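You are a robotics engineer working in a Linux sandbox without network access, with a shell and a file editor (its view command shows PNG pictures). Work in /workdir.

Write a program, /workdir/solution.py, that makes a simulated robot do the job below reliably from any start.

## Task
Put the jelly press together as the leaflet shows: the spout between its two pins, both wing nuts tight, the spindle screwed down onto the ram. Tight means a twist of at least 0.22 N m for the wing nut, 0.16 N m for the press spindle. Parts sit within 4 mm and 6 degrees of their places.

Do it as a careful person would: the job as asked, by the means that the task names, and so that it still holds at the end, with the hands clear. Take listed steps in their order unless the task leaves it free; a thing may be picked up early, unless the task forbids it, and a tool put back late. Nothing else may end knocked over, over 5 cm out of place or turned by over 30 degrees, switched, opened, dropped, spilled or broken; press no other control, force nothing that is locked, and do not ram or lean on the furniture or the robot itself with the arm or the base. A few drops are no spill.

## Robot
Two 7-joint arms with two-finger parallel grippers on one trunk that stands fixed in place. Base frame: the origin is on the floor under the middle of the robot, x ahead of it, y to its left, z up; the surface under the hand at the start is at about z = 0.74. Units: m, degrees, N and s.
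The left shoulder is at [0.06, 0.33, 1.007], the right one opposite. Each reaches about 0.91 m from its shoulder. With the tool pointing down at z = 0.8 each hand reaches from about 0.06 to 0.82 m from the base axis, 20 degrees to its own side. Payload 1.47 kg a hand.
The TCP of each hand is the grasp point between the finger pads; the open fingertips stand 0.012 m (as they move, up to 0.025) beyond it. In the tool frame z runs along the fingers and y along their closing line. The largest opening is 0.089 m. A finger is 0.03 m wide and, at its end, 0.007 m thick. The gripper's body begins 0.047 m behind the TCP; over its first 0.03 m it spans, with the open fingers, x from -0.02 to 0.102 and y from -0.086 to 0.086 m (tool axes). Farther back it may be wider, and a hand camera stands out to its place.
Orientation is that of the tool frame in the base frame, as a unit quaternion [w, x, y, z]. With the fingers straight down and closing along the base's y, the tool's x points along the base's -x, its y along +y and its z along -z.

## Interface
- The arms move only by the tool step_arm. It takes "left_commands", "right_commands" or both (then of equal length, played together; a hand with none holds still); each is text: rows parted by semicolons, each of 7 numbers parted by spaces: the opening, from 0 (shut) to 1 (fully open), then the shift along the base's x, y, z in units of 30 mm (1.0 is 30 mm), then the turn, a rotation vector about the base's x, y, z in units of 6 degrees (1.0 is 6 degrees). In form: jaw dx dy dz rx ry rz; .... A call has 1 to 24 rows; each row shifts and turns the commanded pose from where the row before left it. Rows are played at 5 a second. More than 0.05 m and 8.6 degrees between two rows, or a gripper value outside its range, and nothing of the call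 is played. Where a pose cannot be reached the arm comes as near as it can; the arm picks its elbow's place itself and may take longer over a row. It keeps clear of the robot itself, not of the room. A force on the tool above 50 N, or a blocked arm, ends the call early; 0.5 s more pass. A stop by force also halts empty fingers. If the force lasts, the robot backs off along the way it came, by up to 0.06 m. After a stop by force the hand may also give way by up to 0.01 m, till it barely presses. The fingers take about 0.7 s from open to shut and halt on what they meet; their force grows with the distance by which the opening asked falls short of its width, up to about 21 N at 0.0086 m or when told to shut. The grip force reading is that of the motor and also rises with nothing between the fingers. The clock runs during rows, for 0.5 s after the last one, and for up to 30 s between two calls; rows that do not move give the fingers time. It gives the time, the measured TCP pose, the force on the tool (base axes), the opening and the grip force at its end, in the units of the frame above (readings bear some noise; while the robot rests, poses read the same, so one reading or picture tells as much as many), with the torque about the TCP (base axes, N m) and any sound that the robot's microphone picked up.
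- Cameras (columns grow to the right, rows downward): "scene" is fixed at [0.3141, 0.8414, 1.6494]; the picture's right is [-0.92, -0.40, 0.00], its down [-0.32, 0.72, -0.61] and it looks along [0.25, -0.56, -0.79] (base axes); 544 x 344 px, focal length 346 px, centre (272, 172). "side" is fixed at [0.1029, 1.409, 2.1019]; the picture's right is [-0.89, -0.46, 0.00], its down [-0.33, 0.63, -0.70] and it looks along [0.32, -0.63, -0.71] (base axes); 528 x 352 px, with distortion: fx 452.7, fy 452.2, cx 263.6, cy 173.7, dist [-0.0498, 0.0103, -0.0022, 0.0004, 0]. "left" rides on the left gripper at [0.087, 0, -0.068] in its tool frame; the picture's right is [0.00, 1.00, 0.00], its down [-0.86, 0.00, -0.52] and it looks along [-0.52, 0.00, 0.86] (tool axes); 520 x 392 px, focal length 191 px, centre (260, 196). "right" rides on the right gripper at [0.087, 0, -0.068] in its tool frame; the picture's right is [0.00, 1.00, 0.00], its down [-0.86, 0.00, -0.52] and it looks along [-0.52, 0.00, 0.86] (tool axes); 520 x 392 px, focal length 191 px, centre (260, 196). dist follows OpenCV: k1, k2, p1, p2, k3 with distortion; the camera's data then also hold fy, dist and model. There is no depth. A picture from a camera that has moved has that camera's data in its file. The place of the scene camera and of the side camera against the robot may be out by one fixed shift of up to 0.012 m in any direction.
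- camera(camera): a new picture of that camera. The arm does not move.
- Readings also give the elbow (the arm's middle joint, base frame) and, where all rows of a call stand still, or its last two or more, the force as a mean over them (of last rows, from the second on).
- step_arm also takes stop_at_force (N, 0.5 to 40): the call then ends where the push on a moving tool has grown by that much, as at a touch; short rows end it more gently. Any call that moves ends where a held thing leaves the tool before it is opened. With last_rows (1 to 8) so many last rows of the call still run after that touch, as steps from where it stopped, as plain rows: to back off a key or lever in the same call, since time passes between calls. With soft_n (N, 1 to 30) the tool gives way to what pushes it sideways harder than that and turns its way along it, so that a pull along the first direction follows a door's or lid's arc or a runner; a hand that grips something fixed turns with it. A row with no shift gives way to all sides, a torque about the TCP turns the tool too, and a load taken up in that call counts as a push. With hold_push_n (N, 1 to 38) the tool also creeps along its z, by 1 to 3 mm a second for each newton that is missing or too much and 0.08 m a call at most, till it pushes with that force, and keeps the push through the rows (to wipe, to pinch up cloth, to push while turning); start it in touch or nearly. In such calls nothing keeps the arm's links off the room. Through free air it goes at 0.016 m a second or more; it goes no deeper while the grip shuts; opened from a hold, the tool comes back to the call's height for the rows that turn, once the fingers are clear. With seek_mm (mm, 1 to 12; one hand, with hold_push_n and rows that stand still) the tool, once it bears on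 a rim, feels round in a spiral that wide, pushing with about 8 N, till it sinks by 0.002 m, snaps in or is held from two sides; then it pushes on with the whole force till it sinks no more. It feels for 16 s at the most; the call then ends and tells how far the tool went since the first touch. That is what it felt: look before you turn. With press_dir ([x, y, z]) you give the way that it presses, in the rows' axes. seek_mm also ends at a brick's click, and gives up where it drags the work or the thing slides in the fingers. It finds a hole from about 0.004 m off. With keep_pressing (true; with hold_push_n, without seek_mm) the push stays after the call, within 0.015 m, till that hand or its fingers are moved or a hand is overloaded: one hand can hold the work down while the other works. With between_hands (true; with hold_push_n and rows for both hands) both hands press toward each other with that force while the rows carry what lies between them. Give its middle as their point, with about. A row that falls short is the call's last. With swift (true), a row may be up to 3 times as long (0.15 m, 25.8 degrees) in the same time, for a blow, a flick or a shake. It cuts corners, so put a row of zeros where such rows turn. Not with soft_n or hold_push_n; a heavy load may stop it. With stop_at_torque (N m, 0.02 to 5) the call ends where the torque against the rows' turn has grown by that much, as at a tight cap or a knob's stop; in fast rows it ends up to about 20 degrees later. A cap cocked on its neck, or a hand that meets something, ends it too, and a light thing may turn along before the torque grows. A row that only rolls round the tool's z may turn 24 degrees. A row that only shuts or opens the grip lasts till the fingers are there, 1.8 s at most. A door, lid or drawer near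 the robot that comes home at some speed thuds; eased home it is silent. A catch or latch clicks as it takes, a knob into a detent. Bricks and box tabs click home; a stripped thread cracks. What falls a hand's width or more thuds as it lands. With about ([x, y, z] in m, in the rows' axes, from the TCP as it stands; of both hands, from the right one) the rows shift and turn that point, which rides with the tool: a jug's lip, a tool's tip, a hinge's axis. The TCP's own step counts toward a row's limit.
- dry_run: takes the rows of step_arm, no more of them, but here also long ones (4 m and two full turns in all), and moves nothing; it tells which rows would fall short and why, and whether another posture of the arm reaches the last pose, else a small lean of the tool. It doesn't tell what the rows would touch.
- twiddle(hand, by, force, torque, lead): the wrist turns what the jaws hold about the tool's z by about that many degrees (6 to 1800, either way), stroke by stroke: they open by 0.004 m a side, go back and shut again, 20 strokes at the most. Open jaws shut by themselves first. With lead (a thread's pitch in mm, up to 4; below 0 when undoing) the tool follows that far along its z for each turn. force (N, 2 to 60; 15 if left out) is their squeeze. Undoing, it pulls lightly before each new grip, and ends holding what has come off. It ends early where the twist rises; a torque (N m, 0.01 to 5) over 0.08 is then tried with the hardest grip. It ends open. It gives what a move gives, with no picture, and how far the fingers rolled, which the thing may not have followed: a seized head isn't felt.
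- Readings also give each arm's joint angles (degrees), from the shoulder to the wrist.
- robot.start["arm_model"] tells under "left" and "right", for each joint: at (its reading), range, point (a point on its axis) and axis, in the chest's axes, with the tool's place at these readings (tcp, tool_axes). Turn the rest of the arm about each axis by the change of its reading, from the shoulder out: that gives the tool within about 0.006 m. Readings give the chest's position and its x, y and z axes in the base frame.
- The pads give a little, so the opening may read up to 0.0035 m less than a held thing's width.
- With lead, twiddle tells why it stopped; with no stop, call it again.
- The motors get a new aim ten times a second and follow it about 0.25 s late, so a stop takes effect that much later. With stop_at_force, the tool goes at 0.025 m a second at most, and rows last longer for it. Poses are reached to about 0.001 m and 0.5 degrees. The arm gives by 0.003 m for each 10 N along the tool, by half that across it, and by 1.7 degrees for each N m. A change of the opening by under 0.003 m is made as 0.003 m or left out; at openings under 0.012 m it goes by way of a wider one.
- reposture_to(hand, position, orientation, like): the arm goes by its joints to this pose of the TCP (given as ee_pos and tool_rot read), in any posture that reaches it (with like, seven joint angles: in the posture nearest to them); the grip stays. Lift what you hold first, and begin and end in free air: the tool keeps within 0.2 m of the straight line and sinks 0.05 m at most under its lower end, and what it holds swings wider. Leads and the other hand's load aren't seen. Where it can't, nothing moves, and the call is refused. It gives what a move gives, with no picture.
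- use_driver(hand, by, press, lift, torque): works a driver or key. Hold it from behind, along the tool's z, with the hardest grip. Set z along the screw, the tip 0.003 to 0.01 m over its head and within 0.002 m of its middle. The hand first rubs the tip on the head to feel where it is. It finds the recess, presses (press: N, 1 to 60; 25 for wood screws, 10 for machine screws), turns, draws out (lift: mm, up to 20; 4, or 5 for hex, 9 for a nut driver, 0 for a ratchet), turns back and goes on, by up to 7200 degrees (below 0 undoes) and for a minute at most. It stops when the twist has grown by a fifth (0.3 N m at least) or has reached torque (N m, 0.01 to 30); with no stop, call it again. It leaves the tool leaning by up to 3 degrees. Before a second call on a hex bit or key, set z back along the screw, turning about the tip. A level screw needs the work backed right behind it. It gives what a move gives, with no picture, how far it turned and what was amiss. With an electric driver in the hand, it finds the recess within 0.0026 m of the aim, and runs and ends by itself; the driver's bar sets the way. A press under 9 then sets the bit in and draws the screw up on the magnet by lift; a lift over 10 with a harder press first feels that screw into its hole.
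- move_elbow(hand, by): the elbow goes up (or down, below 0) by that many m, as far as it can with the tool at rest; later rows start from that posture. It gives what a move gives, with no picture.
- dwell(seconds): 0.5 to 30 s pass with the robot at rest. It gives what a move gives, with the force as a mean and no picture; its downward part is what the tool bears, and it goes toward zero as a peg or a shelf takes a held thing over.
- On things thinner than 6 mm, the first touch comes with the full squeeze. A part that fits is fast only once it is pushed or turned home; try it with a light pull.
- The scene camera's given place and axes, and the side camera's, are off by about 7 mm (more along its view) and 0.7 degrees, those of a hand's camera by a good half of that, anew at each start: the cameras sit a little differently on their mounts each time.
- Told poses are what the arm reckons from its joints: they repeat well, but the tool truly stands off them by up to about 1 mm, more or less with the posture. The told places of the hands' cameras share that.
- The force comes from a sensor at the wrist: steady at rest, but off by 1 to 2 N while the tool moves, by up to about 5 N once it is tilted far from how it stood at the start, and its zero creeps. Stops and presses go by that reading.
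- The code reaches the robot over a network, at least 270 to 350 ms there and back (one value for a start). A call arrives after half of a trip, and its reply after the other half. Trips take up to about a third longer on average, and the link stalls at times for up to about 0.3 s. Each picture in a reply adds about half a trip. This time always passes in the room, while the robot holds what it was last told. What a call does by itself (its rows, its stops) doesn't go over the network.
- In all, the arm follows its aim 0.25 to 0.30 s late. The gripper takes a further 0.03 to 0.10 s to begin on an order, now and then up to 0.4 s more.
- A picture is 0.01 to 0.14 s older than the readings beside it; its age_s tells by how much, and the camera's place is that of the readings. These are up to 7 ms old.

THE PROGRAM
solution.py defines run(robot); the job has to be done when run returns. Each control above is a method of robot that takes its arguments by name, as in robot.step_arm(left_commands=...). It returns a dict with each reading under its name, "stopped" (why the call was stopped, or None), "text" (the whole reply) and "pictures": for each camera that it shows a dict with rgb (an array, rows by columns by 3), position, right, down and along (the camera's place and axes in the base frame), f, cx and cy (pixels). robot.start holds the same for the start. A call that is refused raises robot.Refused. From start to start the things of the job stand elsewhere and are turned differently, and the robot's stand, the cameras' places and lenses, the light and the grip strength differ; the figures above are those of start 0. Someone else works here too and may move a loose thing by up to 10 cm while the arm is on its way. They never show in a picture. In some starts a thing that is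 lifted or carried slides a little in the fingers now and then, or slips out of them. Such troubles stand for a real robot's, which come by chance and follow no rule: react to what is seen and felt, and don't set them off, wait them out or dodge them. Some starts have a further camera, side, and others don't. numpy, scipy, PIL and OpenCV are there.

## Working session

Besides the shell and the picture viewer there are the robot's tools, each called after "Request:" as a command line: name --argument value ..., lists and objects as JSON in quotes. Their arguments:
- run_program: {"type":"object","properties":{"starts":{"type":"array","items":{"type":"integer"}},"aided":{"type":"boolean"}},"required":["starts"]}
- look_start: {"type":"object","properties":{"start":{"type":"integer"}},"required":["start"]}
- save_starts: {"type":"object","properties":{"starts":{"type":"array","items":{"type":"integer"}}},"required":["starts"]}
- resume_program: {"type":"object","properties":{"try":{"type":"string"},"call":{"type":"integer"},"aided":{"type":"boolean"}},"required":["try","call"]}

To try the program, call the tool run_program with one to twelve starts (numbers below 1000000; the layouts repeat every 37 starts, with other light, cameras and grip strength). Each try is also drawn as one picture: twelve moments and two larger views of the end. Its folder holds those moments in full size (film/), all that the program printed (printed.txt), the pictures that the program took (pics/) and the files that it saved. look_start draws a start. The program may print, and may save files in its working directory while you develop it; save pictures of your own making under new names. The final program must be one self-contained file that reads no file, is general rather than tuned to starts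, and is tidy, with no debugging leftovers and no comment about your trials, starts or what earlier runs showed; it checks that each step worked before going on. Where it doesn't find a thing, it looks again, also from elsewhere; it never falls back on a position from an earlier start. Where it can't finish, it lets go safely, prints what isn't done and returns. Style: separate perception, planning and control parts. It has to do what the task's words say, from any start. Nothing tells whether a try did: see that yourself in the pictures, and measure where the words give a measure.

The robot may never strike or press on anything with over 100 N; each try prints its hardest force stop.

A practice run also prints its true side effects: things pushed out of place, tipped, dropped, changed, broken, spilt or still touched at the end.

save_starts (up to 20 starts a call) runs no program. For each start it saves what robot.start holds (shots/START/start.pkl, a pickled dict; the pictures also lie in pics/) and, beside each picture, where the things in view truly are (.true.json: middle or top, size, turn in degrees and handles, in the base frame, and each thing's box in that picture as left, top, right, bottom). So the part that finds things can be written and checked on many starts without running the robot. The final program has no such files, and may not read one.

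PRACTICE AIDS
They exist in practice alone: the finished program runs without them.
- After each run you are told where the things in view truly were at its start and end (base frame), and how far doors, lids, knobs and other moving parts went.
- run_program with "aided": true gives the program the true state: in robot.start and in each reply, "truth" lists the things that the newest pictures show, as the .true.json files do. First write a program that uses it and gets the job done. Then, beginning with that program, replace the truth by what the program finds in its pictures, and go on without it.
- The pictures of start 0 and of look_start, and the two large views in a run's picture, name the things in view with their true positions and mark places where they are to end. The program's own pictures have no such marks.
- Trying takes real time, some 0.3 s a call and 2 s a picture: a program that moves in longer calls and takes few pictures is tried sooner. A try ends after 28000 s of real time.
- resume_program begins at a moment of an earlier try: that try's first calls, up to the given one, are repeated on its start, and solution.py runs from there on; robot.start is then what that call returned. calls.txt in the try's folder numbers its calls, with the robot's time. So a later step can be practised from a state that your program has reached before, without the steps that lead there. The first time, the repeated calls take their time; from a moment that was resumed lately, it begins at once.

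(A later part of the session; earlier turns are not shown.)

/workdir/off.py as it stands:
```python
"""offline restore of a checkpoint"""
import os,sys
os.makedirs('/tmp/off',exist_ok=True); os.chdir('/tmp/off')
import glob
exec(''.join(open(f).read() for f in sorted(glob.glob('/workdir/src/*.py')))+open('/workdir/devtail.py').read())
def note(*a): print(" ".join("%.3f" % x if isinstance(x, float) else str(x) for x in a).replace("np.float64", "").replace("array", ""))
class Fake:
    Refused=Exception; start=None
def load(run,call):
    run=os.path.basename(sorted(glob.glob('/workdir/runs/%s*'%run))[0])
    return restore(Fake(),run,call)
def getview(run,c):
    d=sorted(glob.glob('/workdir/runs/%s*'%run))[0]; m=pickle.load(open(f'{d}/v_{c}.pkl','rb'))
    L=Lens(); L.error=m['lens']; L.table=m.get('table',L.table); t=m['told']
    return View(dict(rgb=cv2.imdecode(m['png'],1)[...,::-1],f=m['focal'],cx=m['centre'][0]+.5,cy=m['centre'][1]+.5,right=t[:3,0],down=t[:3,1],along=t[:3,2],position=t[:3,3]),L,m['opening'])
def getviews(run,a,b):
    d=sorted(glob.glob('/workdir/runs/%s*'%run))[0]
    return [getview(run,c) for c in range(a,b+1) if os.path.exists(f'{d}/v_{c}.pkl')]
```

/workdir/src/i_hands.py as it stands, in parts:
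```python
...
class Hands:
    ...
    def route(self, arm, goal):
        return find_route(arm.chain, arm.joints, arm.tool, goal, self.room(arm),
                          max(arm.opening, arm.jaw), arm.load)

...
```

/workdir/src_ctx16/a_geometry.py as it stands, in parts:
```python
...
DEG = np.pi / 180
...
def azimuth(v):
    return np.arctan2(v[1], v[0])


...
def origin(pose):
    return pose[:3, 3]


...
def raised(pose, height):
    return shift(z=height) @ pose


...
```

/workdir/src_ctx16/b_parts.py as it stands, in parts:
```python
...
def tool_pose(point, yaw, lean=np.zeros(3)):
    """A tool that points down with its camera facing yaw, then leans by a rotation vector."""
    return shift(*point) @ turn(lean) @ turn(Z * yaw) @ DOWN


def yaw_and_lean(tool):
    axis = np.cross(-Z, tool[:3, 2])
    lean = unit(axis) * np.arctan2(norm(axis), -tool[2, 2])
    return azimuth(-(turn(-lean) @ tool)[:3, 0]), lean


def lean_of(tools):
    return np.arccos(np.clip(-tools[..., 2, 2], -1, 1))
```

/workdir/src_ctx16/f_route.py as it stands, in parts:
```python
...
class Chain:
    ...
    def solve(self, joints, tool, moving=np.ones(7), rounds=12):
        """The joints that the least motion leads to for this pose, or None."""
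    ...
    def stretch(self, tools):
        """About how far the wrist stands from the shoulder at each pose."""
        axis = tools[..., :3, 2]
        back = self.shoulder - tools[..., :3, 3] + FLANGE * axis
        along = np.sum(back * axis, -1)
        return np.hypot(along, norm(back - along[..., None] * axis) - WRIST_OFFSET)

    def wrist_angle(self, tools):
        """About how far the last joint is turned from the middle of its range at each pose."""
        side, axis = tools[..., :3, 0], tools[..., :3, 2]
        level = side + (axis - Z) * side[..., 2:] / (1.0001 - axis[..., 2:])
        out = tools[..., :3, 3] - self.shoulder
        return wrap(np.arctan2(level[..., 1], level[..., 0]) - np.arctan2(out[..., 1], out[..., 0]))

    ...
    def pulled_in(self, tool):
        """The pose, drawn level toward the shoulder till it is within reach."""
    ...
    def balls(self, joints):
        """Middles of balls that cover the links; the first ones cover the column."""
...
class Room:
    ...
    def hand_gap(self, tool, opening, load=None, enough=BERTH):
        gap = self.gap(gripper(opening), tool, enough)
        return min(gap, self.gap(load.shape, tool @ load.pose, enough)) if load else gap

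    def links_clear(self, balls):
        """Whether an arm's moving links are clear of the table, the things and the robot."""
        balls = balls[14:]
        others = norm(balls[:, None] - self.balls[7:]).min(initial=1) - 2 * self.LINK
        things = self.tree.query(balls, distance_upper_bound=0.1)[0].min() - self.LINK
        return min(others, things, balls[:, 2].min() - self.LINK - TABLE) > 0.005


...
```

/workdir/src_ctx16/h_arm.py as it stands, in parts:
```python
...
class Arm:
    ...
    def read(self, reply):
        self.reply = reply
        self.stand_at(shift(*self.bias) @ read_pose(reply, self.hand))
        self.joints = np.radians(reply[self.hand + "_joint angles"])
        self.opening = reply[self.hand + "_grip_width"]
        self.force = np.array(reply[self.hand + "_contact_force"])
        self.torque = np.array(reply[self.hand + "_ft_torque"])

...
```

Request:
run_program --starts '[451,456,457,458,464,469,471,479,497,502]'

```text
start 451: the program ran to its end; ended at 2145 s after 905 calls; force stops 0; side effects: none; picture: runs/068_start451/film.png
truly, at the start (base frame, m): jelly press stand middle [0.608, 0.321, 0.835], turned 88.0 degrees; juice pan middle [0.431, 0.668, 0.75], turned 119.0 degrees; socket ring middle [0.674, 0.574, 0.749], turned 16.0 degrees; oak stave middle [0.387, -0.182, 0.787], turned -171.0 degrees; oak stave middle [0.806, -0.013, 0.787], turned 99.0 degrees; oak stave middle [0.5, 0.078, 0.795], turned -96.0 degrees; oak stave middle [0.47, 0.175, 0.787], turned 106.0 degrees; oak stave middle [0.346, 0.033, 0.787], turned -94.0 degrees; oak stave middle [0.441, 0.22, 0.787], turned -174.0 degrees; oak stave middle [0.704, -0.126, 0.787], turned 79.0 degrees; oak stave middle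 [0.441, -0.009, 0.795], turned -96.0 degrees; oak stave middle [0.374, 0.167, 0.787], turned -83.0 degrees; basket hoop middle [0.637, 0.082, 0.748], turned -78.0 degrees; wooden ram middle [0.735, 0.785, 0.788], turned 96.0 degrees; press yoke middle [0.349, 0.336, 0.751], turned 82.0 degrees; thick washer middle [0.466, -0.108, 0.758], turned -93.0 degrees
truly, at the end (base frame, m): jelly press stand middle [0.608, 0.321, 0.835], turned 88.0 degrees; juice pan middle [0.623, 0.32, 0.782], turned 89.0 degrees; socket ring middle [0.607, 0.323, 0.785], turned 10.0 degrees; oak stave middle [0.554, 0.301, 0.827], turned -70.0 degrees; oak stave middle [0.664, 0.32, 0.827], turned 90.0 degrees; oak stave middle [0.58, 0.272, 0.827], turned 150.0 degrees; oak stave middle [0.617, 0.266, 0.827], turned 10.0 degrees; oak stave middle [0.65, 0.285, 0.827], turned 51.0 degrees; oak stave middle [0.617, 0.376, 0.827], turned 170.0 degrees; oak stave middle [0.555, 0.34, 0.827], turned -110.0 degrees; oak stave middle [0.65, 0.356, 0.827], turned -50.0 degrees; oak stave middle [0.579, 0.37, 0.827], turned 30.0 degrees; basket hoop middle [0.608, 0.323, 0.865], turned -30.0 degrees; wooden ram middle [0.608, 0.32, 0.842], turned 99.0 degrees; press yoke middle [0.608, 0.321, 0.911], turned 88.0 degrees; thick washer middle [0.611, 0.433, 0.918], turned 1.0 degrees
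Setback: the ring slipped out of the fingers
The press is put together.

start 456: the program ran to its end; ended at 972 s after 406 calls; force stops 0; side effects: none; picture: runs/068_start456/film.png
truly, at the start (base frame, m): jelly press stand middle [0.652, 0.113, 0.835], turned 90.0 degrees; juice pan middle [0.534, 0.403, 0.75], turned 98.0 degrees; socket ring middle [0.748, 0.399, 0.749], turned -4.0 degrees; oak stave middle [0.395, 0.175, 0.787], turned -74.0 degrees; oak stave middle [0.387, -0.032, 0.787], turned 76.0 degrees; oak stave middle [0.523, -0.118, 0.795], turned -85.0 degrees; oak stave middle [0.564, -0.101, 0.787], turned -178.0 degrees; oak stave middle [0.572, -0.217, 0.787], turned -34.0 degrees; oak stave middle [0.79, -0.215, 0.787], turned -93.0 degrees; oak stave middle [0.554, -0.427, 0.787], turned -137.0 degrees; oak stave middle [0.404, -0.289, 0.787], turned -99.0 degrees; oak stave middle [0.434, -0.03, 0.787], turned 68.0 degrees; basket hoop middle [0.69, -0.131, 0.748], turned -85.0 degrees; wooden ram middle [0.811, 0.599, 0.788], turned 173.0 degrees; press yoke middle [0.459, 0.14, 0.751], turned -81.0 degrees; thick washer middle [0.589, -0.32, 0.758], turned -90.0 degrees
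truly, at the end (base frame, m): jelly press stand middle [0.652, 0.113, 0.835], turned 90.0 degrees; juice pan middle [0.668, 0.114, 0.782], turned 89.0 degrees; socket ring middle [0.653, 0.117, 0.785], turned 9.0 degrees; oak stave middle [0.664, 0.17, 0.827], turned -11.0 degrees; oak stave middle [0.696, 0.151, 0.827], turned 129.0 degrees; oak stave middle [0.662, 0.059, 0.827], turned -171.0 degrees; oak stave middle [0.626, 0.164, 0.827], turned -151.0 degrees; oak stave middle [0.6, 0.135, 0.827], turned -111.0 degrees; oak stave middle [0.6, 0.097, 0.827], turned 109.0 degrees; oak stave middle [0.545, 0.286, 0.787], turned 120.0 degrees; oak stave middle [0.695, 0.079, 0.827], turned 49.0 degrees; oak stave middle [0.624, 0.067, 0.827], turned 149.0 degrees; basket hoop middle [0.69, -0.131, 0.748], turned -85.0 degrees; wooden ram middle [0.811, 0.599, 0.788], turned 173.0 degrees; press yoke middle [0.459, 0.14, 0.751], turned -81.0 degrees; wing nut middle [0.483, -0.32, 0.759], turned -90.0 degrees
Setback: the stave slipped out of the fingers
Setback: the right hand finds no clear way
Setback: the right hand finds no clear way
Setback: the right hand finds no clear way
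Setback: the right hand finds no clear way
Setback: the right hand finds no clear way
Setback: the right hand finds no clear way
Setback: the right hand finds no clear way
Setback: the right hand finds no clear way
Setback: the right hand finds no clear way
Setback: the right hand finds no clear way
Setback: the right hand finds no clear way
Setback: the right hand finds no clear way
Setback: the right hand finds no clear way
Setback: the right hand finds no clear way
Stopped: the next part can't be got into its place
Not done: stave, hoop, ram, yoke, washer, nut, spindle

start 457: the program ran to its end; ended at 2321 s after 1005 calls; force stops 0; side effects: none; picture: runs/068_start457/film.png
truly, at the start (base frame, m): jelly press stand middle [0.585, 0.263, 0.835], turned -168.0 degrees; juice pan middle [0.433, 0.664, 0.75], turned -136.0 degrees; socket ring middle [0.691, 0.496, 0.749], turned -89.0 degrees; oak stave middle [0.374, 0.111, 0.787], turned 178.0 degrees; oak stave middle [0.339, 0.017, 0.787], turned 105.0 degrees; oak stave middle [0.596, 0.032, 0.787], turned -98.0 degrees; oak stave middle [0.447, -0.238, 0.787], turned 73.0 degrees; oak stave middle [0.414, -0.297, 0.787], turned 138.0 degrees; oak stave middle [0.778, -0.182, 0.787], turned 69.0 degrees; oak stave middle [0.541, -0.08, 0.787], turned 40.0 degrees; oak stave middle [0.538, 0.054, 0.787], turned -79.0 degrees; oak stave middle [0.683, 0.084, 0.787], turned 62.0 degrees; basket hoop middle [0.732, -0.044, 0.748], turned -18.0 degrees; wooden ram middle [0.781, 0.649, 0.788], turned -160.0 degrees; press yoke middle [0.368, 0.28, 0.751], turned -87.0 degrees; thick washer middle [0.505, -0.156, 0.758], turned -89.0 degrees
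truly, at the end (base frame, m): jelly press stand middle [0.585, 0.263, 0.835], turned -168.0 degrees; juice pan middle [0.582, 0.277, 0.782], turned -168.0 degrees; socket ring middle [0.585, 0.26, 0.785], turned 152.0 degrees; oak stave middle [0.639, 0.245, 0.827], turned -109.0 degrees; oak stave middle [0.542, 0.297, 0.827], turned -128.0 degrees; oak stave middle [0.544, 0.225, 0.827], turned -49.0 degrees; oak stave middle [0.578, 0.207, 0.827], turned 171.0 degrees; oak stave middle [0.575, 0.317, 0.827], turned -168.0 degrees; oak stave middle [0.615, 0.215, 0.827], turned -148.0 degrees; oak stave middle [0.613, 0.311, 0.827], turned 152.0 degrees; oak stave middle [0.53, 0.26, 0.827], turned -89.0 degrees; oak stave middle [0.638, 0.283, 0.827], turned 112.0 degrees; basket hoop middle [0.584, 0.262, 0.865], turned 72.0 degrees; wooden ram middle [0.585, 0.263, 0.842], turned 102.0 degrees; press yoke middle [0.585, 0.264, 0.911], turned 12.0 degrees; thick washer middle [0.476, 0.24, 0.918], turned 65.0 degrees
Setback: the washer does not go in
The press is put together.

start 458: the program ran to its end; ended at 2461 s after 1044 calls; force stops 0; side effects: none; picture: runs/068_start458/film.png
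truly, at the start (base frame, m): jelly press stand middle [0.462, 0.587, 0.835], turned 45.0 degrees; juice pan middle [0.106, 0.764, 0.75], turned -51.0 degrees; socket ring middle [0.373, 0.791, 0.749], turned 135.0 degrees; oak stave middle [0.712, 0.128, 0.787], turned 164.0 degrees; oak stave middle [0.548, 0.439, 0.787], turned -43.0 degrees; oak stave middle [0.385, 0.366, 0.787], turned -48.0 degrees; oak stave middle [0.407, 0.398, 0.787], turned 164.0 degrees; oak stave middle [0.837, 0.332, 0.787], turned -98.0 degrees; oak stave middle [0.671, 0.084, 0.787], turned 98.0 degrees; oak stave middle [0.519, 0.178, 0.787], turned 157.0 degrees; oak stave middle [0.628, 0.357, 0.787], turned 14.0 degrees; oak stave middle [0.831, 0.469, 0.787], turned -14.0 degrees; basket hoop middle [0.668, 0.494, 0.748], turned -152.0 degrees; wooden ram middle [0.298, 1.013, 0.788], turned -13.0 degrees; press yoke middle [0.254, 0.481, 0.751], turned 145.0 degrees; thick washer middle [0.672, 0.248, 0.758], turned -45.0 degrees
truly, at the end (base frame, m): jelly press stand middle [0.462, 0.587, 0.835], turned 45.0 degrees; juice pan middle [0.473, 0.577, 0.782], turned 45.0 degrees; socket ring middle [0.464, 0.589, 0.785], turned -34.0 degrees; oak stave middle [0.469, 0.531, 0.827], turned -174.0 degrees; oak stave middle [0.508, 0.62, 0.827], turned -55.0 degrees; oak stave middle [0.477, 0.642, 0.827], turned -14.0 degrees; oak stave middle [0.431, 0.541, 0.827], turned -34.0 degrees; oak stave middle [0.439, 0.638, 0.827], turned 26.0 degrees; oak stave middle [0.412, 0.61, 0.827], turned -115.0 degrees; oak stave middle [0.519, 0.583, 0.827], turned 86.0 degrees; oak stave middle [0.409, 0.572, 0.827], turned -74.0 degrees; oak stave middle [0.503, 0.548, 0.827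], turned 46.0 degrees; basket hoop middle [0.461, 0.586, 0.865], turned 125.0 degrees; wooden ram middle [0.464, 0.588, 0.842], turned -177.0 degrees; press yoke middle [0.462, 0.586, 0.911], turned -135.0 degrees; thick washer middle [0.541, 0.666, 0.918], turned 33.0 degrees
Setback: the pan is not where it was
Setback: the hoop does not look seated
Setback: the hoop was not gripped well
Setback: the hoop was not gripped well
Setback: the hoop was not gripped well
The press is put together.

start 464: the program ran to its end; ended at 2348 s after 965 calls; force stops 0; side effects: none; picture: runs/068_start464/film.png
truly, at the start (base frame, m): jelly press stand middle [0.569, 0.141, 0.835], turned -178.0 degrees; juice pan middle [0.393, 0.378, 0.75], turned 79.0 degrees; socket ring middle [0.607, 0.34, 0.749], turned -89.0 degrees; oak stave middle [0.523, 0.003, 0.787], turned -168.0 degrees; oak stave middle [0.274, -0.149, 0.787], turned 75.0 degrees; oak stave middle [0.317, 0.038, 0.787], turned 65.0 degrees; oak stave middle [0.58, -0.031, 0.787], turned 178.0 degrees; oak stave middle [0.653, -0.31, 0.787], turned -96.0 degrees; oak stave middle [0.324, -0.379, 0.787], turned 58.0 degrees; oak stave middle [0.553, -0.424, 0.787], turned -93.0 degrees; oak stave middle [0.447, -0.021, 0.787], turned -54.0 degrees; oak stave middle [0.512, -0.378, 0.787], turned -51.0 degrees; basket hoop middle [0.58, -0.16, 0.748], turned -163.0 degrees; wooden ram middle [0.668, 0.556, 0.788], turned -2.0 degrees; press yoke middle [0.379, 0.108, 0.751], turned -95.0 degrees; thick washer middle [0.451, -0.3, 0.758], turned -90.0 degrees
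truly, at the end (base frame, m): jelly press stand middle [0.569, 0.141, 0.835], turned -178.0 degrees; juice pan middle [0.568, 0.158, 0.782], turned -179.0 degrees; socket ring middle [0.566, 0.142, 0.785], turned 101.0 degrees; oak stave middle [0.513, 0.152, 0.827], turned 81.0 degrees; oak stave middle [0.532, 0.185, 0.827], turned -139.0 degrees; oak stave middle [0.616, 0.115, 0.827], turned 61.0 degrees; oak stave middle [0.623, 0.153, 0.827], turned -79.0 degrees; oak stave middle [0.603, 0.185, 0.827], turned -39.0 degrees; oak stave middle [0.567, 0.199, 0.827], turned 1.0 degrees; oak stave middle [0.588, 0.09, 0.827], turned 21.0 degrees; oak stave middle [0.52, 0.113, 0.827], turned -59.0 degrees; oak stave middle [0.549, 0.09, 0.827], turned -19.0 degrees; basket hoop middle [0.568, 0.144, 0.865], turned -19.0 degrees; wooden ram middle [0.569, 0.143, 0.842], turned -151.0 degrees; press yoke middle [0.568, 0.142, 0.911], turned 2.0 degrees; thick washer middle [0.457, 0.138, 0.918], turned 96.0 degrees
The press is put together.

start 469: the program ran to its end; ended at 1985 s after 842 calls; force stops 0; side effects: none; picture: runs/068_start469/film.png
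truly, at the start (base frame, m): jelly press stand middle [0.583, 0.192, 0.835], turned -89.0 degrees; juice pan middle [0.444, 0.543, 0.75], turned 67.0 degrees; socket ring middle [0.689, 0.44, 0.749], turned -77.0 degrees; oak stave middle [0.339, 0.085, 0.787], turned -55.0 degrees; oak stave middle [0.427, 0.037, 0.787], turned -19.0 degrees; oak stave middle [0.427, -0.304, 0.787], turned -121.0 degrees; oak stave middle [0.326, -0.06, 0.787], turned 127.0 degrees; oak stave middle [0.444, 0.154, 0.787], turned 82.0 degrees; oak stave middle [0.516, -0.084, 0.787], turned -108.0 degrees; oak stave middle [0.385, -0.096, 0.795], turned -90.0 degrees; oak stave middle [0.726, -0.105, 0.787], turned -113.0 degrees; oak stave middle [0.353, -0.303, 0.787], turned -164.0 degrees; basket hoop middle [0.612, -0.069, 0.748], turned -93.0 degrees; wooden ram middle [0.763, 0.619, 0.788], turned 122.0 degrees; press yoke middle [0.39, 0.191, 0.751], turned -92.0 degrees; thick washer middle [0.501, -0.2, 0.758], turned -90.0 degrees
truly, at the end (base frame, m): jelly press stand middle [0.583, 0.192, 0.835], turned -89.0 degrees; juice pan middle [0.569, 0.191, 0.782], turned -89.0 degrees; socket ring middle [0.587, 0.191, 0.785], turned -89.0 degrees; oak stave middle [0.612, 0.24, 0.827], turned -29.0 degrees; oak stave middle [0.574, 0.246, 0.827], turned 11.0 degrees; oak stave middle [0.529, 0.19, 0.827], turned -89.0 degrees; oak stave middle [0.541, 0.226, 0.827], turned 51.0 degrees; oak stave middle [0.576, 0.136, 0.827], turned -9.0 degrees; oak stave middle [0.614, 0.143, 0.827], turned 31.0 degrees; oak stave middle [0.543, 0.154, 0.827], turned -49.0 degrees; oak stave middle [0.637, 0.212, 0.827], turned -69.0 degrees; oak stave middle [0.638, 0.174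, 0.827], turned 71.0 degrees; basket hoop middle [0.584, 0.193, 0.865], turned 31.0 degrees; wooden ram middle [0.586, 0.19, 0.842], turned -6.0 degrees; press yoke middle [0.582, 0.191, 0.911], turned 91.0 degrees; thick washer middle [0.585, 0.08, 0.918], turned -179.0 degrees
The press is put together.

start 471: the program ran to its end; ended at 2436 s after 996 calls; force stops 0; side effects: none; picture: runs/068_start471/film.png
truly, at the start (base frame, m): jelly press stand middle [0.694, 0.143, 0.835], turned -96.0 degrees; juice pan middle [0.521, 0.487, 0.75], turned -111.0 degrees; socket ring middle [0.78, 0.393, 0.749], turned -94.0 degrees; oak stave middle [0.547, 0.14, 0.787], turned -78.0 degrees; oak stave middle [0.554, -0.379, 0.787], turned 3.0 degrees; oak stave middle [0.621, -0.162, 0.787], turned -90.0 degrees; oak stave middle [0.516, 0.014, 0.787], turned 149.0 degrees; oak stave middle [0.424, -0.103, 0.787], turned 99.0 degrees; oak stave middle [0.466, -0.35, 0.787], turned -153.0 degrees; oak stave middle [0.43, -0.205, 0.787], turned 84.0 degrees; oak stave middle [0.667, -0.372, 0.787], turned 55.0 degrees; oak stave middle [0.437, 0.043, 0.787], turned -45.0 degrees; basket hoop middle [0.72, -0.102, 0.748], turned -97.0 degrees; wooden ram middle [0.722, 0.558, 0.788], turned -6.0 degrees; press yoke middle [0.488, 0.176, 0.751], turned -89.0 degrees; thick washer middle [0.597, -0.25, 0.758], turned -95.0 degrees
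truly, at the end (base frame, m): jelly press stand middle [0.694, 0.143, 0.835], turned -96.0 degrees; juice pan middle [0.68, 0.144, 0.782], turned -96.0 degrees; socket ring middle [0.697, 0.144, 0.785], turned -57.0 degrees; oak stave middle [0.745, 0.117, 0.827], turned -116.0 degrees; oak stave middle [0.718, 0.091, 0.827], turned -157.0 degrees; oak stave middle [0.64, 0.149, 0.827], turned 84.0 degrees; oak stave middle [0.75, 0.156, 0.827], turned 104.0 degrees; oak stave middle [0.692, 0.198, 0.827], turned -177.0 degrees; oak stave middle [0.657, 0.183, 0.827], turned -137.0 degrees; oak stave middle [0.729, 0.187, 0.827], turned 143.0 degrees; oak stave middle [0.649, 0.112, 0.827], turned 123.0 degrees; oak stave middle [0.679, 0.089, 0.827], turned 163.0 degrees; basket hoop middle [0.697, 0.143, 0.865], turned -57.0 degrees; wooden ram middle [0.696, 0.143, 0.842], turned 137.0 degrees; press yoke middle [0.695, 0.143, 0.911], turned 84.0 degrees; thick washer middle [0.681, 0.032, 0.918], turned -40.0 degrees
Setback: the stave does not look seated
The press is put together.

start 479: the program ran to its end; ended at 2379 s after 953 calls; force stops 0; side effects: none; picture: runs/068_start479/film.png
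truly, at the start (base frame, m): jelly press stand middle [0.692, 0.278, 0.835], turned -92.0 degrees; juice pan middle [0.515, 0.635, 0.75], turned 103.0 degrees; socket ring middle [0.746, 0.508, 0.749], turned -2.0 degrees; oak stave middle [0.566, 0.096, 0.787], turned -37.0 degrees; oak stave middle [0.763, 0.065, 0.787], turned -177.0 degrees; oak stave middle [0.518, 0.2, 0.787], turned 146.0 degrees; oak stave middle [0.616, -0.222, 0.787], turned 153.0 degrees; oak stave middle [0.648, 0.101, 0.787], turned -153.0 degrees; oak stave middle [0.375, 0.041, 0.787], turned 49.0 degrees; oak stave middle [0.459, 0.24, 0.787], turned -89.0 degrees; oak stave middle [0.487, 0.153, 0.787], turned -156.0 degrees; oak stave middle [0.51, 0.095, 0.787], turned -163.0 degrees; basket hoop middle [0.651, -0.022, 0.748], turned -84.0 degrees; wooden ram middle [0.747, 0.681, 0.788], turned -41.0 degrees; press yoke middle [0.405, 0.234, 0.751], turned 92.0 degrees; thick washer middle [0.551, -0.15, 0.758], turned -90.0 degrees
truly, at the end (base frame, m): jelly press stand middle [0.692, 0.278, 0.835], turned -92.0 degrees; juice pan middle [0.678, 0.28, 0.782], turned -92.0 degrees; socket ring middle [0.695, 0.28, 0.785], turned -92.0 degrees; oak stave middle [0.719, 0.231, 0.827], turned 28.0 degrees; oak stave middle [0.745, 0.259, 0.827], turned -112.0 degrees; oak stave middle [0.685, 0.336, 0.827], turned -172.0 degrees; oak stave middle [0.637, 0.282, 0.827], turned -92.0 degrees; oak stave middle [0.681, 0.225, 0.827], turned 168.0 degrees; oak stave middle [0.746, 0.297, 0.827], turned 108.0 degrees; oak stave middle [0.723, 0.328, 0.827], turned -32.0 degrees; oak stave middle [0.652, 0.318, 0.827], turned 48.0 degrees; oak stave middle [0.649, 0.245, 0.827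], turned -52.0 degrees; basket hoop middle [0.693, 0.282, 0.865], turned 28.0 degrees; wooden ram middle [0.693, 0.28, 0.842], turned -103.0 degrees; press yoke middle [0.693, 0.278, 0.911], turned -93.0 degrees; wing nut middle [0.697, 0.389, 0.931], turned -134.0 degrees
The press is put together.

start 497: the program ran to its end; ended at 2672 s after 1122 calls; force stops 0; side effects: none; picture: runs/068_start497/film.png
truly, at the start (base frame, m): jelly press stand middle [0.665, 0.15, 0.835], turned -90.0 degrees; juice pan middle [0.529, 0.422, 0.75], turned 1.0 degrees; socket ring middle [0.756, 0.421, 0.749], turned 3.0 degrees; oak stave middle [0.445, -0.084, 0.787], turned -98.0 degrees; oak stave middle [0.604, -0.013, 0.787], turned 7.0 degrees; oak stave middle [0.62, -0.384, 0.787], turned 77.0 degrees; oak stave middle [0.437, -0.134, 0.787], turned -57.0 degrees; oak stave middle [0.531, 0.042, 0.787], turned 94.0 degrees; oak stave middle [0.817, 0.056, 0.787], turned -70.0 degrees; oak stave middle [0.43, 0.101, 0.787], turned -152.0 degrees; oak stave middle [0.814, -0.183, 0.787], turned 94.0 degrees; oak stave middle [0.43, -0.22, 0.787], turned 45.0 degrees; basket hoop middle [0.72, -0.09, 0.748], turned -95.0 degrees; wooden ram middle [0.795, 0.632, 0.788], turned -164.0 degrees; press yoke middle [0.485, 0.15, 0.751], turned -90.0 degrees; thick washer middle [0.591, -0.246, 0.758], turned -81.0 degrees
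truly, at the end (base frame, m): jelly press stand middle [0.665, 0.15, 0.835], turned -90.0 degrees; juice pan middle [0.652, 0.15, 0.782], turned -90.0 degrees; socket ring middle [0.669, 0.15, 0.785], turned -90.0 degrees; oak stave middle [0.695, 0.101, 0.827], turned 29.0 degrees; oak stave middle [0.657, 0.095, 0.827], turned -10.0 degrees; oak stave middle [0.72, 0.131, 0.827], turned -110.0 degrees; oak stave middle [0.624, 0.186, 0.827], turned -130.0 degrees; oak stave middle [0.657, 0.205, 0.827], turned -171.0 degrees; oak stave middle [0.611, 0.151, 0.827], turned -90.0 degrees; oak stave middle [0.695, 0.198, 0.827], turned -30.0 degrees; oak stave middle [0.72, 0.168, 0.827], turned 110.0 degrees; oak stave middle [0.624, 0.114, 0.827], turned 129.0 degrees; basket hoop middle [0.665, 0.149, 0.865], turned 110.0 degrees; wooden ram middle [0.668, 0.15, 0.842], turned 138.0 degrees; press yoke middle [0.666, 0.149, 0.911], turned 90.0 degrees; thick washer middle [0.665, 0.038, 0.918], turned -169.0 degrees
Setback: the ram is not where it was
The press is put together.

start 502: the program ran to its end; ended at 2244 s after 930 calls; force stops 0; side effects: none; picture: runs/068_start502/film.png
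truly, at the start (base frame, m): jelly press stand middle [0.618, 0.171, 0.835], turned -173.0 degrees; juice pan middle [0.441, 0.477, 0.75], turned -104.0 degrees; socket ring middle [0.686, 0.386, 0.749], turned -87.0 degrees; oak stave middle [0.372, 0.009, 0.787], turned 154.0 degrees; oak stave middle [0.74, -0.049, 0.787], turned 41.0 degrees; oak stave middle [0.511, 0.003, 0.787], turned 92.0 degrees; oak stave middle [0.351, -0.16, 0.787], turned -103.0 degrees; oak stave middle [0.721, -0.16, 0.787], turned 64.0 degrees; oak stave middle [0.337, -0.095, 0.787], turned 119.0 degrees; oak stave middle [0.385, -0.146, 0.795], turned -90.0 degrees; oak stave middle [0.429, 0.152, 0.787], turned -85.0 degrees; oak stave middle [0.34, -0.229, 0.787], turned -137.0 degrees; basket hoop middle [0.623, -0.103, 0.748], turned -88.0 degrees; wooden ram middle [0.641, 0.571, 0.788], turned 88.0 degrees; press yoke middle [0.367, 0.174, 0.751], turned 85.0 degrees; thick washer middle [0.508, -0.241, 0.758], turned -91.0 degrees
truly, at the end (base frame, m): jelly press stand middle [0.618, 0.171, 0.835], turned -173.0 degrees; juice pan middle [0.616, 0.186, 0.782], turned -173.0 degrees; socket ring middle [0.615, 0.171, 0.785], turned 107.0 degrees; oak stave middle [0.672, 0.188, 0.827], turned -73.0 degrees; oak stave middle [0.611, 0.227, 0.827], turned -174.0 degrees; oak stave middle [0.562, 0.175, 0.827], turned 87.0 degrees; oak stave middle [0.605, 0.118, 0.827], turned -13.0 degrees; oak stave middle [0.643, 0.122, 0.827], turned 27.0 degrees; oak stave middle [0.669, 0.15, 0.827], turned 66.0 degrees; oak stave middle [0.648, 0.218, 0.827], turned -33.0 degrees; oak stave middle [0.573, 0.139, 0.827], turned 127.0 degrees; oak stave middle [0.577, 0.21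, 0.827], turned 47.0 degrees; basket hoop middle [0.619, 0.173, 0.865], turned -13.0 degrees; wooden ram middle [0.618, 0.172, 0.842], turned -56.0 degrees; press yoke middle [0.618, 0.172, 0.911], turned -173.0 degrees; thick washer middle [0.729, 0.185, 0.918], turned 99.0 degrees
Setback: the stave does not look seated
The press is put together.
```

```bash
cd /workdir; grep -h TIGHT runs/068_*/log.txt | awk '{print $4,$5,$6}' | tr '\n' ';'; echo; n=$(grep -n "LOST the stave slipped" runs/068_start456/log.txt | head -1 | cut -d: -f1); sed -n "$((n-16)),$((n+40))p" runs/068_start456/log.txt | cut -c1-220
```

```text
nut True -0.182;nut True -0.169;spindle True 0.104;nut True -0.150;nut True -0.151;spindle True 0.076;nut True -0.180;nut True -0.169;spindle True 0.110;nut True -0.156;nut True -0.157;spindle True 0.117;nut True -0.159;nut True -0.174;spindle True 0.184;nut True -0.155;nut True -0.166;spindle True 0.135;nut True -0.151;nut True -0.167;spindle True -0.001;nut True -0.159;nut True -0.186;spindle True 0.122;nut True -0.145;nut True -0.154;spindle True 0.097;
[255 90s]    . l 2x[ 0.8 -0.2 -0.4 -0.1  0.3 -0.3] {'stop_at_force': 10} p [ 301.   550.3 1080.5] F [0.3, 0.3, 0.0] T [-0.03, 0.04, 0.0] w20.8 g0  
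[256 90s]    . l 3x[0. 0. 0. 0. 0. 0.]  p [ 300.9  550.3 1080.4] F [0.4, 0.2, 0.0] T [-0.02, 0.06, 0.01] w20.8 g0  
[257 90s]    . l reposture_to {'position': [0.3009, 0.5503, 1.0804], 'orientation': [0.0, 0.906, -0.423, -0.002], 'like': [-42.262560347595205, -29.508916272154483, 0.0, 125.78063118106292, -0.21520231649856983, 83.82193
[257 90s] relaxed left [-40. -30.  -2. 126.  -1.  84. -91.]
[257 90s] TAKE right stave [ 0.553 -0.427  0.788] tilt 0 lean 0 width 0.012 opening 0.034
[258 90s]    . r 11x[253.2 123.    0.    0.1   0.   -7.2]  p [ 553.4 -426.3 1080. ] F [0.0, -0.5, -0.6] T [0.1, -0.01, -0.01] w33.3 g0  
[259 90s] confirm stave 0.640 [0.187 0.041 0.   ] 0.640 [0.515 0.265 0.   ] [0.    0.    0.283]
[260 90s]    . r 3x[-0.1 -0.5  0.  -0.1 -0.   0. ]  p [ 553.6 -426.4 1079.8] F [-0.1, -0.6, -0.7] T [0.12, -0.02, -0.01] w33.3 g0  
[261 90s]    . r 12x[  -0.3   -0.4 -207.6    0.     0.     0. ] {'stop_at_force': 10} p [ 553.  -427.   871.3] F [0.1, -0.3, -0.5] T [0.06, 0.01, -0.02] w33.3 g0  
[262 91s] confirm stave 0.670 [ 0.355 -0.198  0.   ] 0.660 [ 0.51  -0.161  0.   ] [0.    0.    0.523]
[263 91s]    . r 3x[ 1.   0.1 -3.8 -0.1 -0.1  0.2]  p [ 554.3 -426.6  868.2] F [0.1, -0.3, -0.9] T [0.07, 0.0, -0.02] w33.3 g0  
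[264 91s]    . r 12x[ -0.3  -0.3 -48.6   0.    0.    0.2] {'stop_at_force': 4} p [ 554.3 -426.9  819.1] F [0.1, -0.2, -0.9] T [0.06, 0.0, -0.01] w33.3 g0  
[265 91s]    . r 3x[0. 0. 0. 0. 0. 0.]  p [ 554.4 -426.9  819.2] F [0.0, -0.2, -0.8] T [0.05, -0.01, -0.01] w12.0 g28  
[266 91s]    . r 9x[ 0.  0. 30.  0.  0.  0.] {'stop_at_force': 8} p [ 554.  -427.   848.9] F [0.2, -0.5, -1.1] T [0.1, 0.03, -0.02] w12.0 g28  
[267 91s] inhand stave 0.680 0.680 [-0. -0.  0.] [ 0. -0. -0.] 
[268 91s]    . r 18x[ -8.9 411.5  85.7  -0.1   0.   -3. ]  p [ 552.  -306.5  935.2] F [0.2, -0.6, -0.8] T [0.1, 0.02, -0.02] w0.0 g21 stopped in row 9 (right hand): the held thing left the tool; the commanded pose is now
[268 91s] LOST the stave slipped out of the fingers
[268 91s] CHECKPOINT ['stave']
[269 91s]    . r 8x[ 9.7 16.9 44.8  0.4 -0.  17.5]  p [ 561.4 -289.   980.3] F [0.2, -0.5, -0.7] T [0.09, 0.02, -0.02] w88.9 g0  
[271 91s]    . r 19x[   0.5  -34.5   -0.2    0.3    0.2 -120.1]  p [ 561.  -324.3  979.9] F [0.1, -0.2, -0.9] T [0.05, 0.02, -0.02] w88.9 g0  
[273 91s]    . r 21x[-261.3 -226.1   99.8   -0.3    0.1  110.1]  p [ 299.8 -551.6 1079.3] F [0.0, -0.2, -0.6] T [0.05, 0.0, -0.02] w88.9 g0  
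[274 91s]    . r 2x[-0.1  1.2  0.4 -0.3  0.1  0.2] {'stop_at_force': 10} p [ 299.8 -550.3 1080.5] F [0.1, -0.3, -1.0] T [0.07, 0.02, -0.02] w88.9 g0  
[275 91s]    . l 22x[ 129.5 -694.7    0.    -0.5   -0.1 -124. ]  p [ 430.6 -145.5 1080.1] F [0.3, 0.4, 0.2] T [-0.06, 0.05, 0.01] w88.9 g0  
[276 91s]    . l 7x[  34.2  -69.6 -100.2    0.2   -0.2   -6. ]  p [ 465.2 -214.3  979.8] F [0.2, 0.4, 0.0] T [-0.06, 0.04, 0.01] w88.9 g0  
[277 91s]    recheck rack 0.630 0.640 [ 0.169 -0.226  0.   ]
[277 92s]    recheck board 0.620 0.630 [ 0.279 -0.12   0.   ]
[277 92s]    recheck hoop 0.600 0.600 [-0.112 -0.112  0.   ]
[277 92s]    recheck stave 0.590 0.610 [ 0.03  -0.535  0.   ]
[277 93s]    recheck spindle 0.620 0.650 [ 0.416 -0.072 -0.382]
[277 95s] found stave [((0.64), ([ 0.494, -0.398,  0.746]), 90), ((0.18), ([ 0.549, -0.31 ,  0.796]), 165)]
[278 95s]    . l 6x[-21.   28.2  79.8   0.    0.    0. ]  p [ 444.  -186.1 1060.1] F [0.3, 0.4, 0.1] T [-0.05, 0.04, 0.01] w88.9 g0  
[279 95s]    . l reposture_to {'position': [0.444, -0.1861, 1.0601], 'orientation': [0.003, 0.0, 1.0, 0.001], 'like': [53.519205210034244, 42.41421427101766, 0.0, 40.50261285536882, -0.34295382416109016, 96.9740892747407
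[279 95s] relaxed left [  54.   43.   -0.   40.    0.   97. -127.]
[280 97s]    . l 22x[-137.9  702.9   18.3   -0.3    0.2  124.2]  p [ 304.9  518.2 1078.5] F [0.2, 0.3, 0.0] T [-0.04, 0.02, 0.01] w88.9 g0  
[281 97s]    . l 2x[-4.7 32.1  1.1 -0.  -0.1  5.8]  p [ 300.9  549.7 1079.9] F [0.3, 0.2, 0.0] T [-0.02, 0.03, 0.01] w88.9 g0  
[282 97s]    . l 2x[-0.7  0.6 -0.3  0.  -0.3  0.1] {'stop_at_force': 10} p [ 299.7  550.  1079.6] F [0.2, 0.5, 0.0] T [-0.06, 0.02, 0.01] w88.9 g0  
[283 97s]    . l 3x[0. 0. 0. 0. 0. 0.]  p [ 299.8  549.8 1079.4] F [0.3, 0.3, 0.0] T [-0.03, 0.03, 0.02] w88.9 g0  
[284 97s]    . l reposture_to {'position': [0.2998, 0.5498, 1.0794], 'orientation': [-0.002, 0.906, -0.423, 0.002], 'like': [-42.558433888340744, -30.086145375810503, 0.0, 126.3945306239328, 0.12272876857582043, 83.39743
[284 97s] relaxed left [-40. -30.  -2. 126.  -1.  83. -92.]
[284 97s] TAKE right stave [ 0.572 -0.217  0.788] tilt 0 lean 0 width 0.006 opening 0.028
[285 97s]    . r 15x[271.7 332.8   0.   -0.1  -0.6 -84. ]  p [ 572.  -217.1 1079.5] F [0.1, 0.2, -0.9] T [0.0, 0.02, -0.02] w27.6 g0  
[286 97s] confirm stave 0.570 [0.116 0.306 0.   ] 0.570 [-0.022  0.512  0.   ] [ 0.    0.   -0.02]
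[287 97s]    . r 3x[-0.2  0.3  0.   0.1 -0.2  0.1]  p [ 571.8 -216.4 1080.3] F [0.2, -0.1, -0.6] T [0.05, 0.01, -0.02] w27.6 g0  
[288 97s]    . r 12x[  -0.    -0.4 -208.1    0.1   -0.     0.1] {'stop_at_force': 10} p [ 571.2 -217.5  872.3] F [0.4, -0.3, -0.8] T [0.08, 0.06, -0.01] w27.6 g0  
[289 97s] confirm stave 0.560 [ 0.108 -0.167  0.   ] 0.560 [ 0.349 -0.331  0.   ] [ 0.     0.    -0.253]
[290 97s]    . r 3x[ 0.5  0.2 -4.4  0.   0.2  0.1]  p [ 571.7 -217.4  867.8] F [0.3, -0.1, -0.9] T [0.04, 0.03, 0.0] w27.6 g0  
[291 97s]    . r 7x[  0.    0.1 -24.5   0.1   0.3   0.1] {'stop_at_force': 4} p [ 572.  -217.   843.2] F [0.5, -0.1, -0.7] T [0.03, 0.07, 0.0] w27.6 g0  
[292 97s]    . r 3x[0. 0. 0. 0. 0. 0.]  p [ 572.  -217.   843.2] F [0.4, -0.2, -0.8] T [0.04, 0.05, 0.0] w6.0 g28  
[293 97s]    . r 9x[ 0.  0. 30.  0.  0.  0.] {'stop_at_force': 8} p [ 572.2 -217.3  873.1] F [0.4, -0.2, -1.4] T [0.05, 0.06, -0.02] w6.0 g27  
[294 97s] inhand stave 0.750 0.790 [-0.  0. -0.] [ 0. -0.  0.] 
[295 97s]    . r 19x[-27.2 202.   85.2  -0.   -0.1  93.6]  p [545.1 -15.8 958.5] F [0.5, -0.4, -1.2] T [0.08, 0.07, -0.01] w6.0 g28  
[296 97s] inhand stave 0.780 0.830 [-0.   0.  -1.9] [ 0. -0.  0.] MOVED
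[296 97s]    off [  0.986   0.49  116.365] [-0.002 -0.265 -0.418]
[297 97s]    . r 3x[-0.2  0.7  0.   0.2 -0.1  0.4]  p [544.1 -14.9 958.2] F [0.4, 0.0, -1.2] T [0.03, 0.06, -0.01] w6.0 g27  
[298 97s]    . r 22x[  0.8  -0.2 -96.1  -0.2  -0.2  -0.3] {'stop_at_force': 4} p [544.8 -14.8 862.9] F [0.3, -0.3, -1.2] T [0.08, 0.04, -0.01] w6.0 g27  
[299 97s] inhand stave 0.870 0.870 [0. 0. 0.] [-0. -0.  0.] 
[299 97s]    off [-0.255  0.334 21.051] [ 0.381  0.008 -0.189]
```

```bash
cd /workdir && n=$(grep -n "LOST the right hand finds" runs/068_start456/log.txt | head -1 | cut -d: -f1); sed -n "$((n-32)),$((n+14))p" runs/068_start456/log.txt | cut -c1-200; tail -8 runs/068_start456/log.txt | cut -c1-200
```

```text
[382 102s] CHECKPOINT ['stave']
[382 102s] CHECKPOINT ['stave']
[382 103s] TAKE right stave [ 0.494 -0.398  0.746] tilt 90 lean 35 width 0.031 opening 0.053
[383 103s]    . r 22x[ -75.4 -309.4   20.    34.7    2.8 -147. ]  p [ 524.  -213.3  931. ] F [0.1, -0.7, -1.1] T [0.17, -0.01, 0.02] w52.8 g0  
[384 103s]    . r 14x[ -48.4 -200.5   -0.7   43.4   20.1  -86.1]  p [ 475.5 -415.1  930. ] F [0.2, -0.6, -1.0] T [0.17, -0.04, 0.04] w52.8 g0  
[385 103s] confirm stave 0.740 [0.324 0.521 0.   ] 0.740 [0.362 0.585 0.   ] [-0.     0.    -0.003]
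[386 103s]    . r 3x[ 1.   1.4  0.  -0.5 -0.3 -0.1]  p [ 476.3 -412.6  929.7] F [0.2, -0.9, -0.9] T [0.2, -0.04, 0.05] w52.8 g0  
[387 103s]    . r 8x[   0.2   -1.1 -138.7    0.1   -0.2   -0.2] {'stop_at_force': 10} p [ 476.7 -413.8  790.3] F [0.1, -1.0, -0.7] T [0.2, -0.03, 0.05] w52.8 g0  
[388 104s] confirm stave 0.610 [-0.205 -0.336  0.   ] 0.620 [-0.272 -0.399  0.   ] [ 0.    -0.     0.151]
[389 104s]    . r 3x[-0.4  0.1 -3.9 -0.   0.3  0.4]  p [ 476.8 -414.   786.5] F [0.1, -0.8, -0.7] T [0.19, -0.03, 0.04] w52.8 g0  
[390 104s]    . r 6x[ -0.6   0.3 -16.9   0.   -0.2  -0. ] {'stop_at_force': 4} p [ 475.7 -412.9  770.3] F [0.1, -1.1, -0.7] T [0.21, -0.03, 0.05] w52.8 g0  
[391 104s]    . r 3x[0. 0. 0. 0. 0. 0.]  p [ 476.  -412.8  769.9] F [0.3, -0.9, -0.8] T [0.21, -0.03, 0.06] w31.2 g28  
[392 104s]    . r 9x[ 0.  0. 30.  0.  0.  0.] {'stop_at_force': 8} p [ 475.5 -413.8  799.6] F [-0.1, -1.0, -1.2] T [0.21, -0.07, 0.04] w31.2 g28  
[393 104s] inhand stave 0.610 0.650 [-0.1 -0.  -0.1] [0. 0. 0.] 
[394 104s]    . r 22x[ 31.6 447.7 126.7 -55.3 -56.3  80.6]  p [507.7  32.7 926.9] F [0.3, -1.3, -0.8] T [0.2, -0.02, 0.11] w31.2 g28  
[395 104s]    . r 9x[ 16.3 240.   -0.6 -37.4 -30.8  35.8]  p [523.9 272.8 926.4] F [0.3, -1.1, -1.0] T [0.18, -0.06, 0.11] w31.2 g28  
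[396 104s] inhand stave 0.630 0.660 [-0.1 -0.   0. ] [ 0.  0. -0.] 
[396 104s]    off [  0.486   0.395 115.205] [-0.191 -0.059 -0.221]
[397 104s]    . r 3x[ 0.8 -0.1  0.  -0.1  0.1  0.2]  p [524.5 273.5 926.5] F [0.4, -1.4, -0.8] T [0.19, -0.03, 0.14] w31.2 g28  
[398 104s]    . r 22x[  0.2  -0.8 -95.2  -0.1  -0.3  -0.3] {'stop_at_force': 4} p [524.  273.5 830.4] F [0.5, -1.3, -0.8] T [0.18, -0.02, 0.13] w31.2 g28  
[399 104s] inhand stave 0.590 0.600 [-0.1 -0.   0.1] [-0.  0. -0.] 
[399 104s]    off [ 0.878  0.027 19.05 ] [-0.112 -0.003  0.262]
[400 104s]    . r 3x[ 0.5 -0.6  0.  -0.1  0.1 -0.3]  p [525.  272.6 830.2] F [0.2, -1.3, -1.0] T [0.2, -0.06, 0.13] w31.2 g28  
[401 104s]    . r 5x[ -0.5   0.3 -14.8   0.    0.1   0.3] {'stop_at_force': 4} p [524.5 273.  815.5] F [0.3, -1.4, -0.9] T [0.2, -0.04, 0.14] w31.2 g28  
[402 104s] inhand stave 0.600 0.600 [-0. -0.  0.] [-0.  0. -0.] 
[402 104s]    off [ 0.131 -0.121  3.901] [-0.107  0.006 -0.248]
[403 104s]    . r 3x[ 0.1 -0.2  0.2 -0.   0.1  0.2] {'stop_at_force': 4} p [524.6 272.8 815.4] F [0.3, -1.4, -0.9] T [0.2, -0.04, 0.13] w31.2 g28  
[404 104s]    . r 8x[ 0.   0.  -7.8  0.   0.   0. ] {'stop_at_force': 4} p [524.7 273.2 812. ] F [0.6, -1.1, 0.3] T [0.17, -0.05, 0.13] w31.2 g28 stopped in row 7 (right hand): the force on the tool c
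[404 104s] LEFT 0.442
[405 104s]    . r 3x[0. 0. 0. 0. 0. 0.]  p [524.7 273.2 812. ] F [0.4, -1.1, -0.5] T [0.16, -0.01, 0.13] w40.0 g0  
[406 104s]    . r 10x[ 0.   0.  60.2  0.   0.   0. ]  p [524.6 273.1 871.6] F [0.3, -1.0, -0.5] T [0.17, -0.04, 0.1] w40.0 g0  
[406 104s] RELAY to [0.545 0.285 0.74 ] 0.000
[406 106s] LOST the right hand finds no clear way
[406 106s] CHECKPOINT ['stave']
[406 109s] LOST the right hand finds no clear way
[406 109s] CHECKPOINT ['stave']
[406 112s] LOST the right hand finds no clear way
[406 112s] CHECKPOINT ['stave']
[406 115s] LOST the right hand finds no clear way
[406 115s] CHECKPOINT ['stave']
[406 118s] LOST the right hand finds no clear way
[406 118s] CHECKPOINT ['stave']
[406 122s] LOST the right hand finds no clear way
[406 122s] CHECKPOINT ['stave']
[406 125s] LOST the right hand finds no clear way
[406 125s] CHECKPOINT ['stave']
[406 128s] LOST the right hand finds no clear way
[406 154s] TROUBLE the next part can't be got into its place Traceback (most recent call last):
  File "solution.py", line 2551, in work
    self.assemble()
    ~~~~~~~~~~~~~^^
  File "solution.py", line 2577, in assemble
    raise Trouble("the next part can't be got into its place")
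<run_path>.Trouble: the next part can't be got into its place
```

```bash
cd /workdir && export OMP_NUM_THREADS=1 && cat > t31.py <<'E'
exec(open('/workdir/off.py').read())
job=load('068_start456',406); arm=job.arms['right']; ch=arm.chain
print(np.degrees(arm.joints).round(), np.degrees(ch.limits).round().tolist(), lean_of(arm.tool)/DEG, ch.stretch(arm.tool), ch.wrist_angle(arm.tool)/DEG, yaw_and_lean(arm.tool))
room=job.room(arm)
print('links',room.links_clear(ch.balls(arm.joints)),'gap',room.hand_gap(arm.tool,arm.opening))
j=arm.joints
for h in np.arange(0.02,0.3,0.02):
    p=ch.pulled_in(raised(arm.tool,h)); k=ch.solve(j,p)
    print(round(h,2), origin(p), None if k is None else (np.degrees(k).round(), room.links_clear(ch.balls(k))), round(room.hand_gap(p,arm.opening),3))
    if k is None: break
    j=k
upright = tool_pose(origin(arm.tool), azimuth(ch.shoulder - origin(arm.tool)))
for h in (0.04,0.08,0.14,0.2):
    g=ch.pulled_in(raised(upright,h)); print(h,origin(g),ch.wrist_angle(g)/DEG,job.route(arm,g) is not None)
E
python t31.py
```

```text
[  67.   62.   -4.   53.  121.  -30. -100.] [[-175.0, 175.0], [-116.0, 118.0], [-175.0, 175.0], [-3.0, 181.0], [-175.0, 175.0], [-95.0, 178.0], [-175.0, 175.0]] 54.906235884291654 0.5276930200552801 -21.956765097229088 (np.float64(-2.6100771859538354), array([ 0.484, -0.827,  0.   ]))
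links True gap 0.015446993271693615
0.02 [0.524 0.273 0.891] (array([  66.,   60.,   -1.,   52.,  122.,  -33., -104.]), np.True_) 0.02
0.04 [0.524 0.273 0.911] (array([  64.,   60.,    2.,   49.,  123.,  -36., -108.]), np.True_) 0.02
0.06 [0.524 0.273 0.931] (array([  63.,   60.,    6.,   45.,  124.,  -39., -113.]), np.True_) 0.02
0.08 [0.524 0.273 0.951] (array([  61.,   61.,    9.,   39.,  125.,  -42., -118.]), np.True_) 0.02
0.1 [0.524 0.273 0.971] (array([  60.,   65.,   15.,   28.,  125.,  -48., -126.]), np.True_) 0.02
0.12 [0.524 0.273 0.991] None 0.02
0.04 [0.487 0.225 0.911] 0.0 False
0.08 [0.48  0.216 0.951] 0.0 False
0.14 [0.467 0.199 1.011] 2.5444437451708134e-14 False
0.2 [0.449 0.175 1.071] 0.0 False
```

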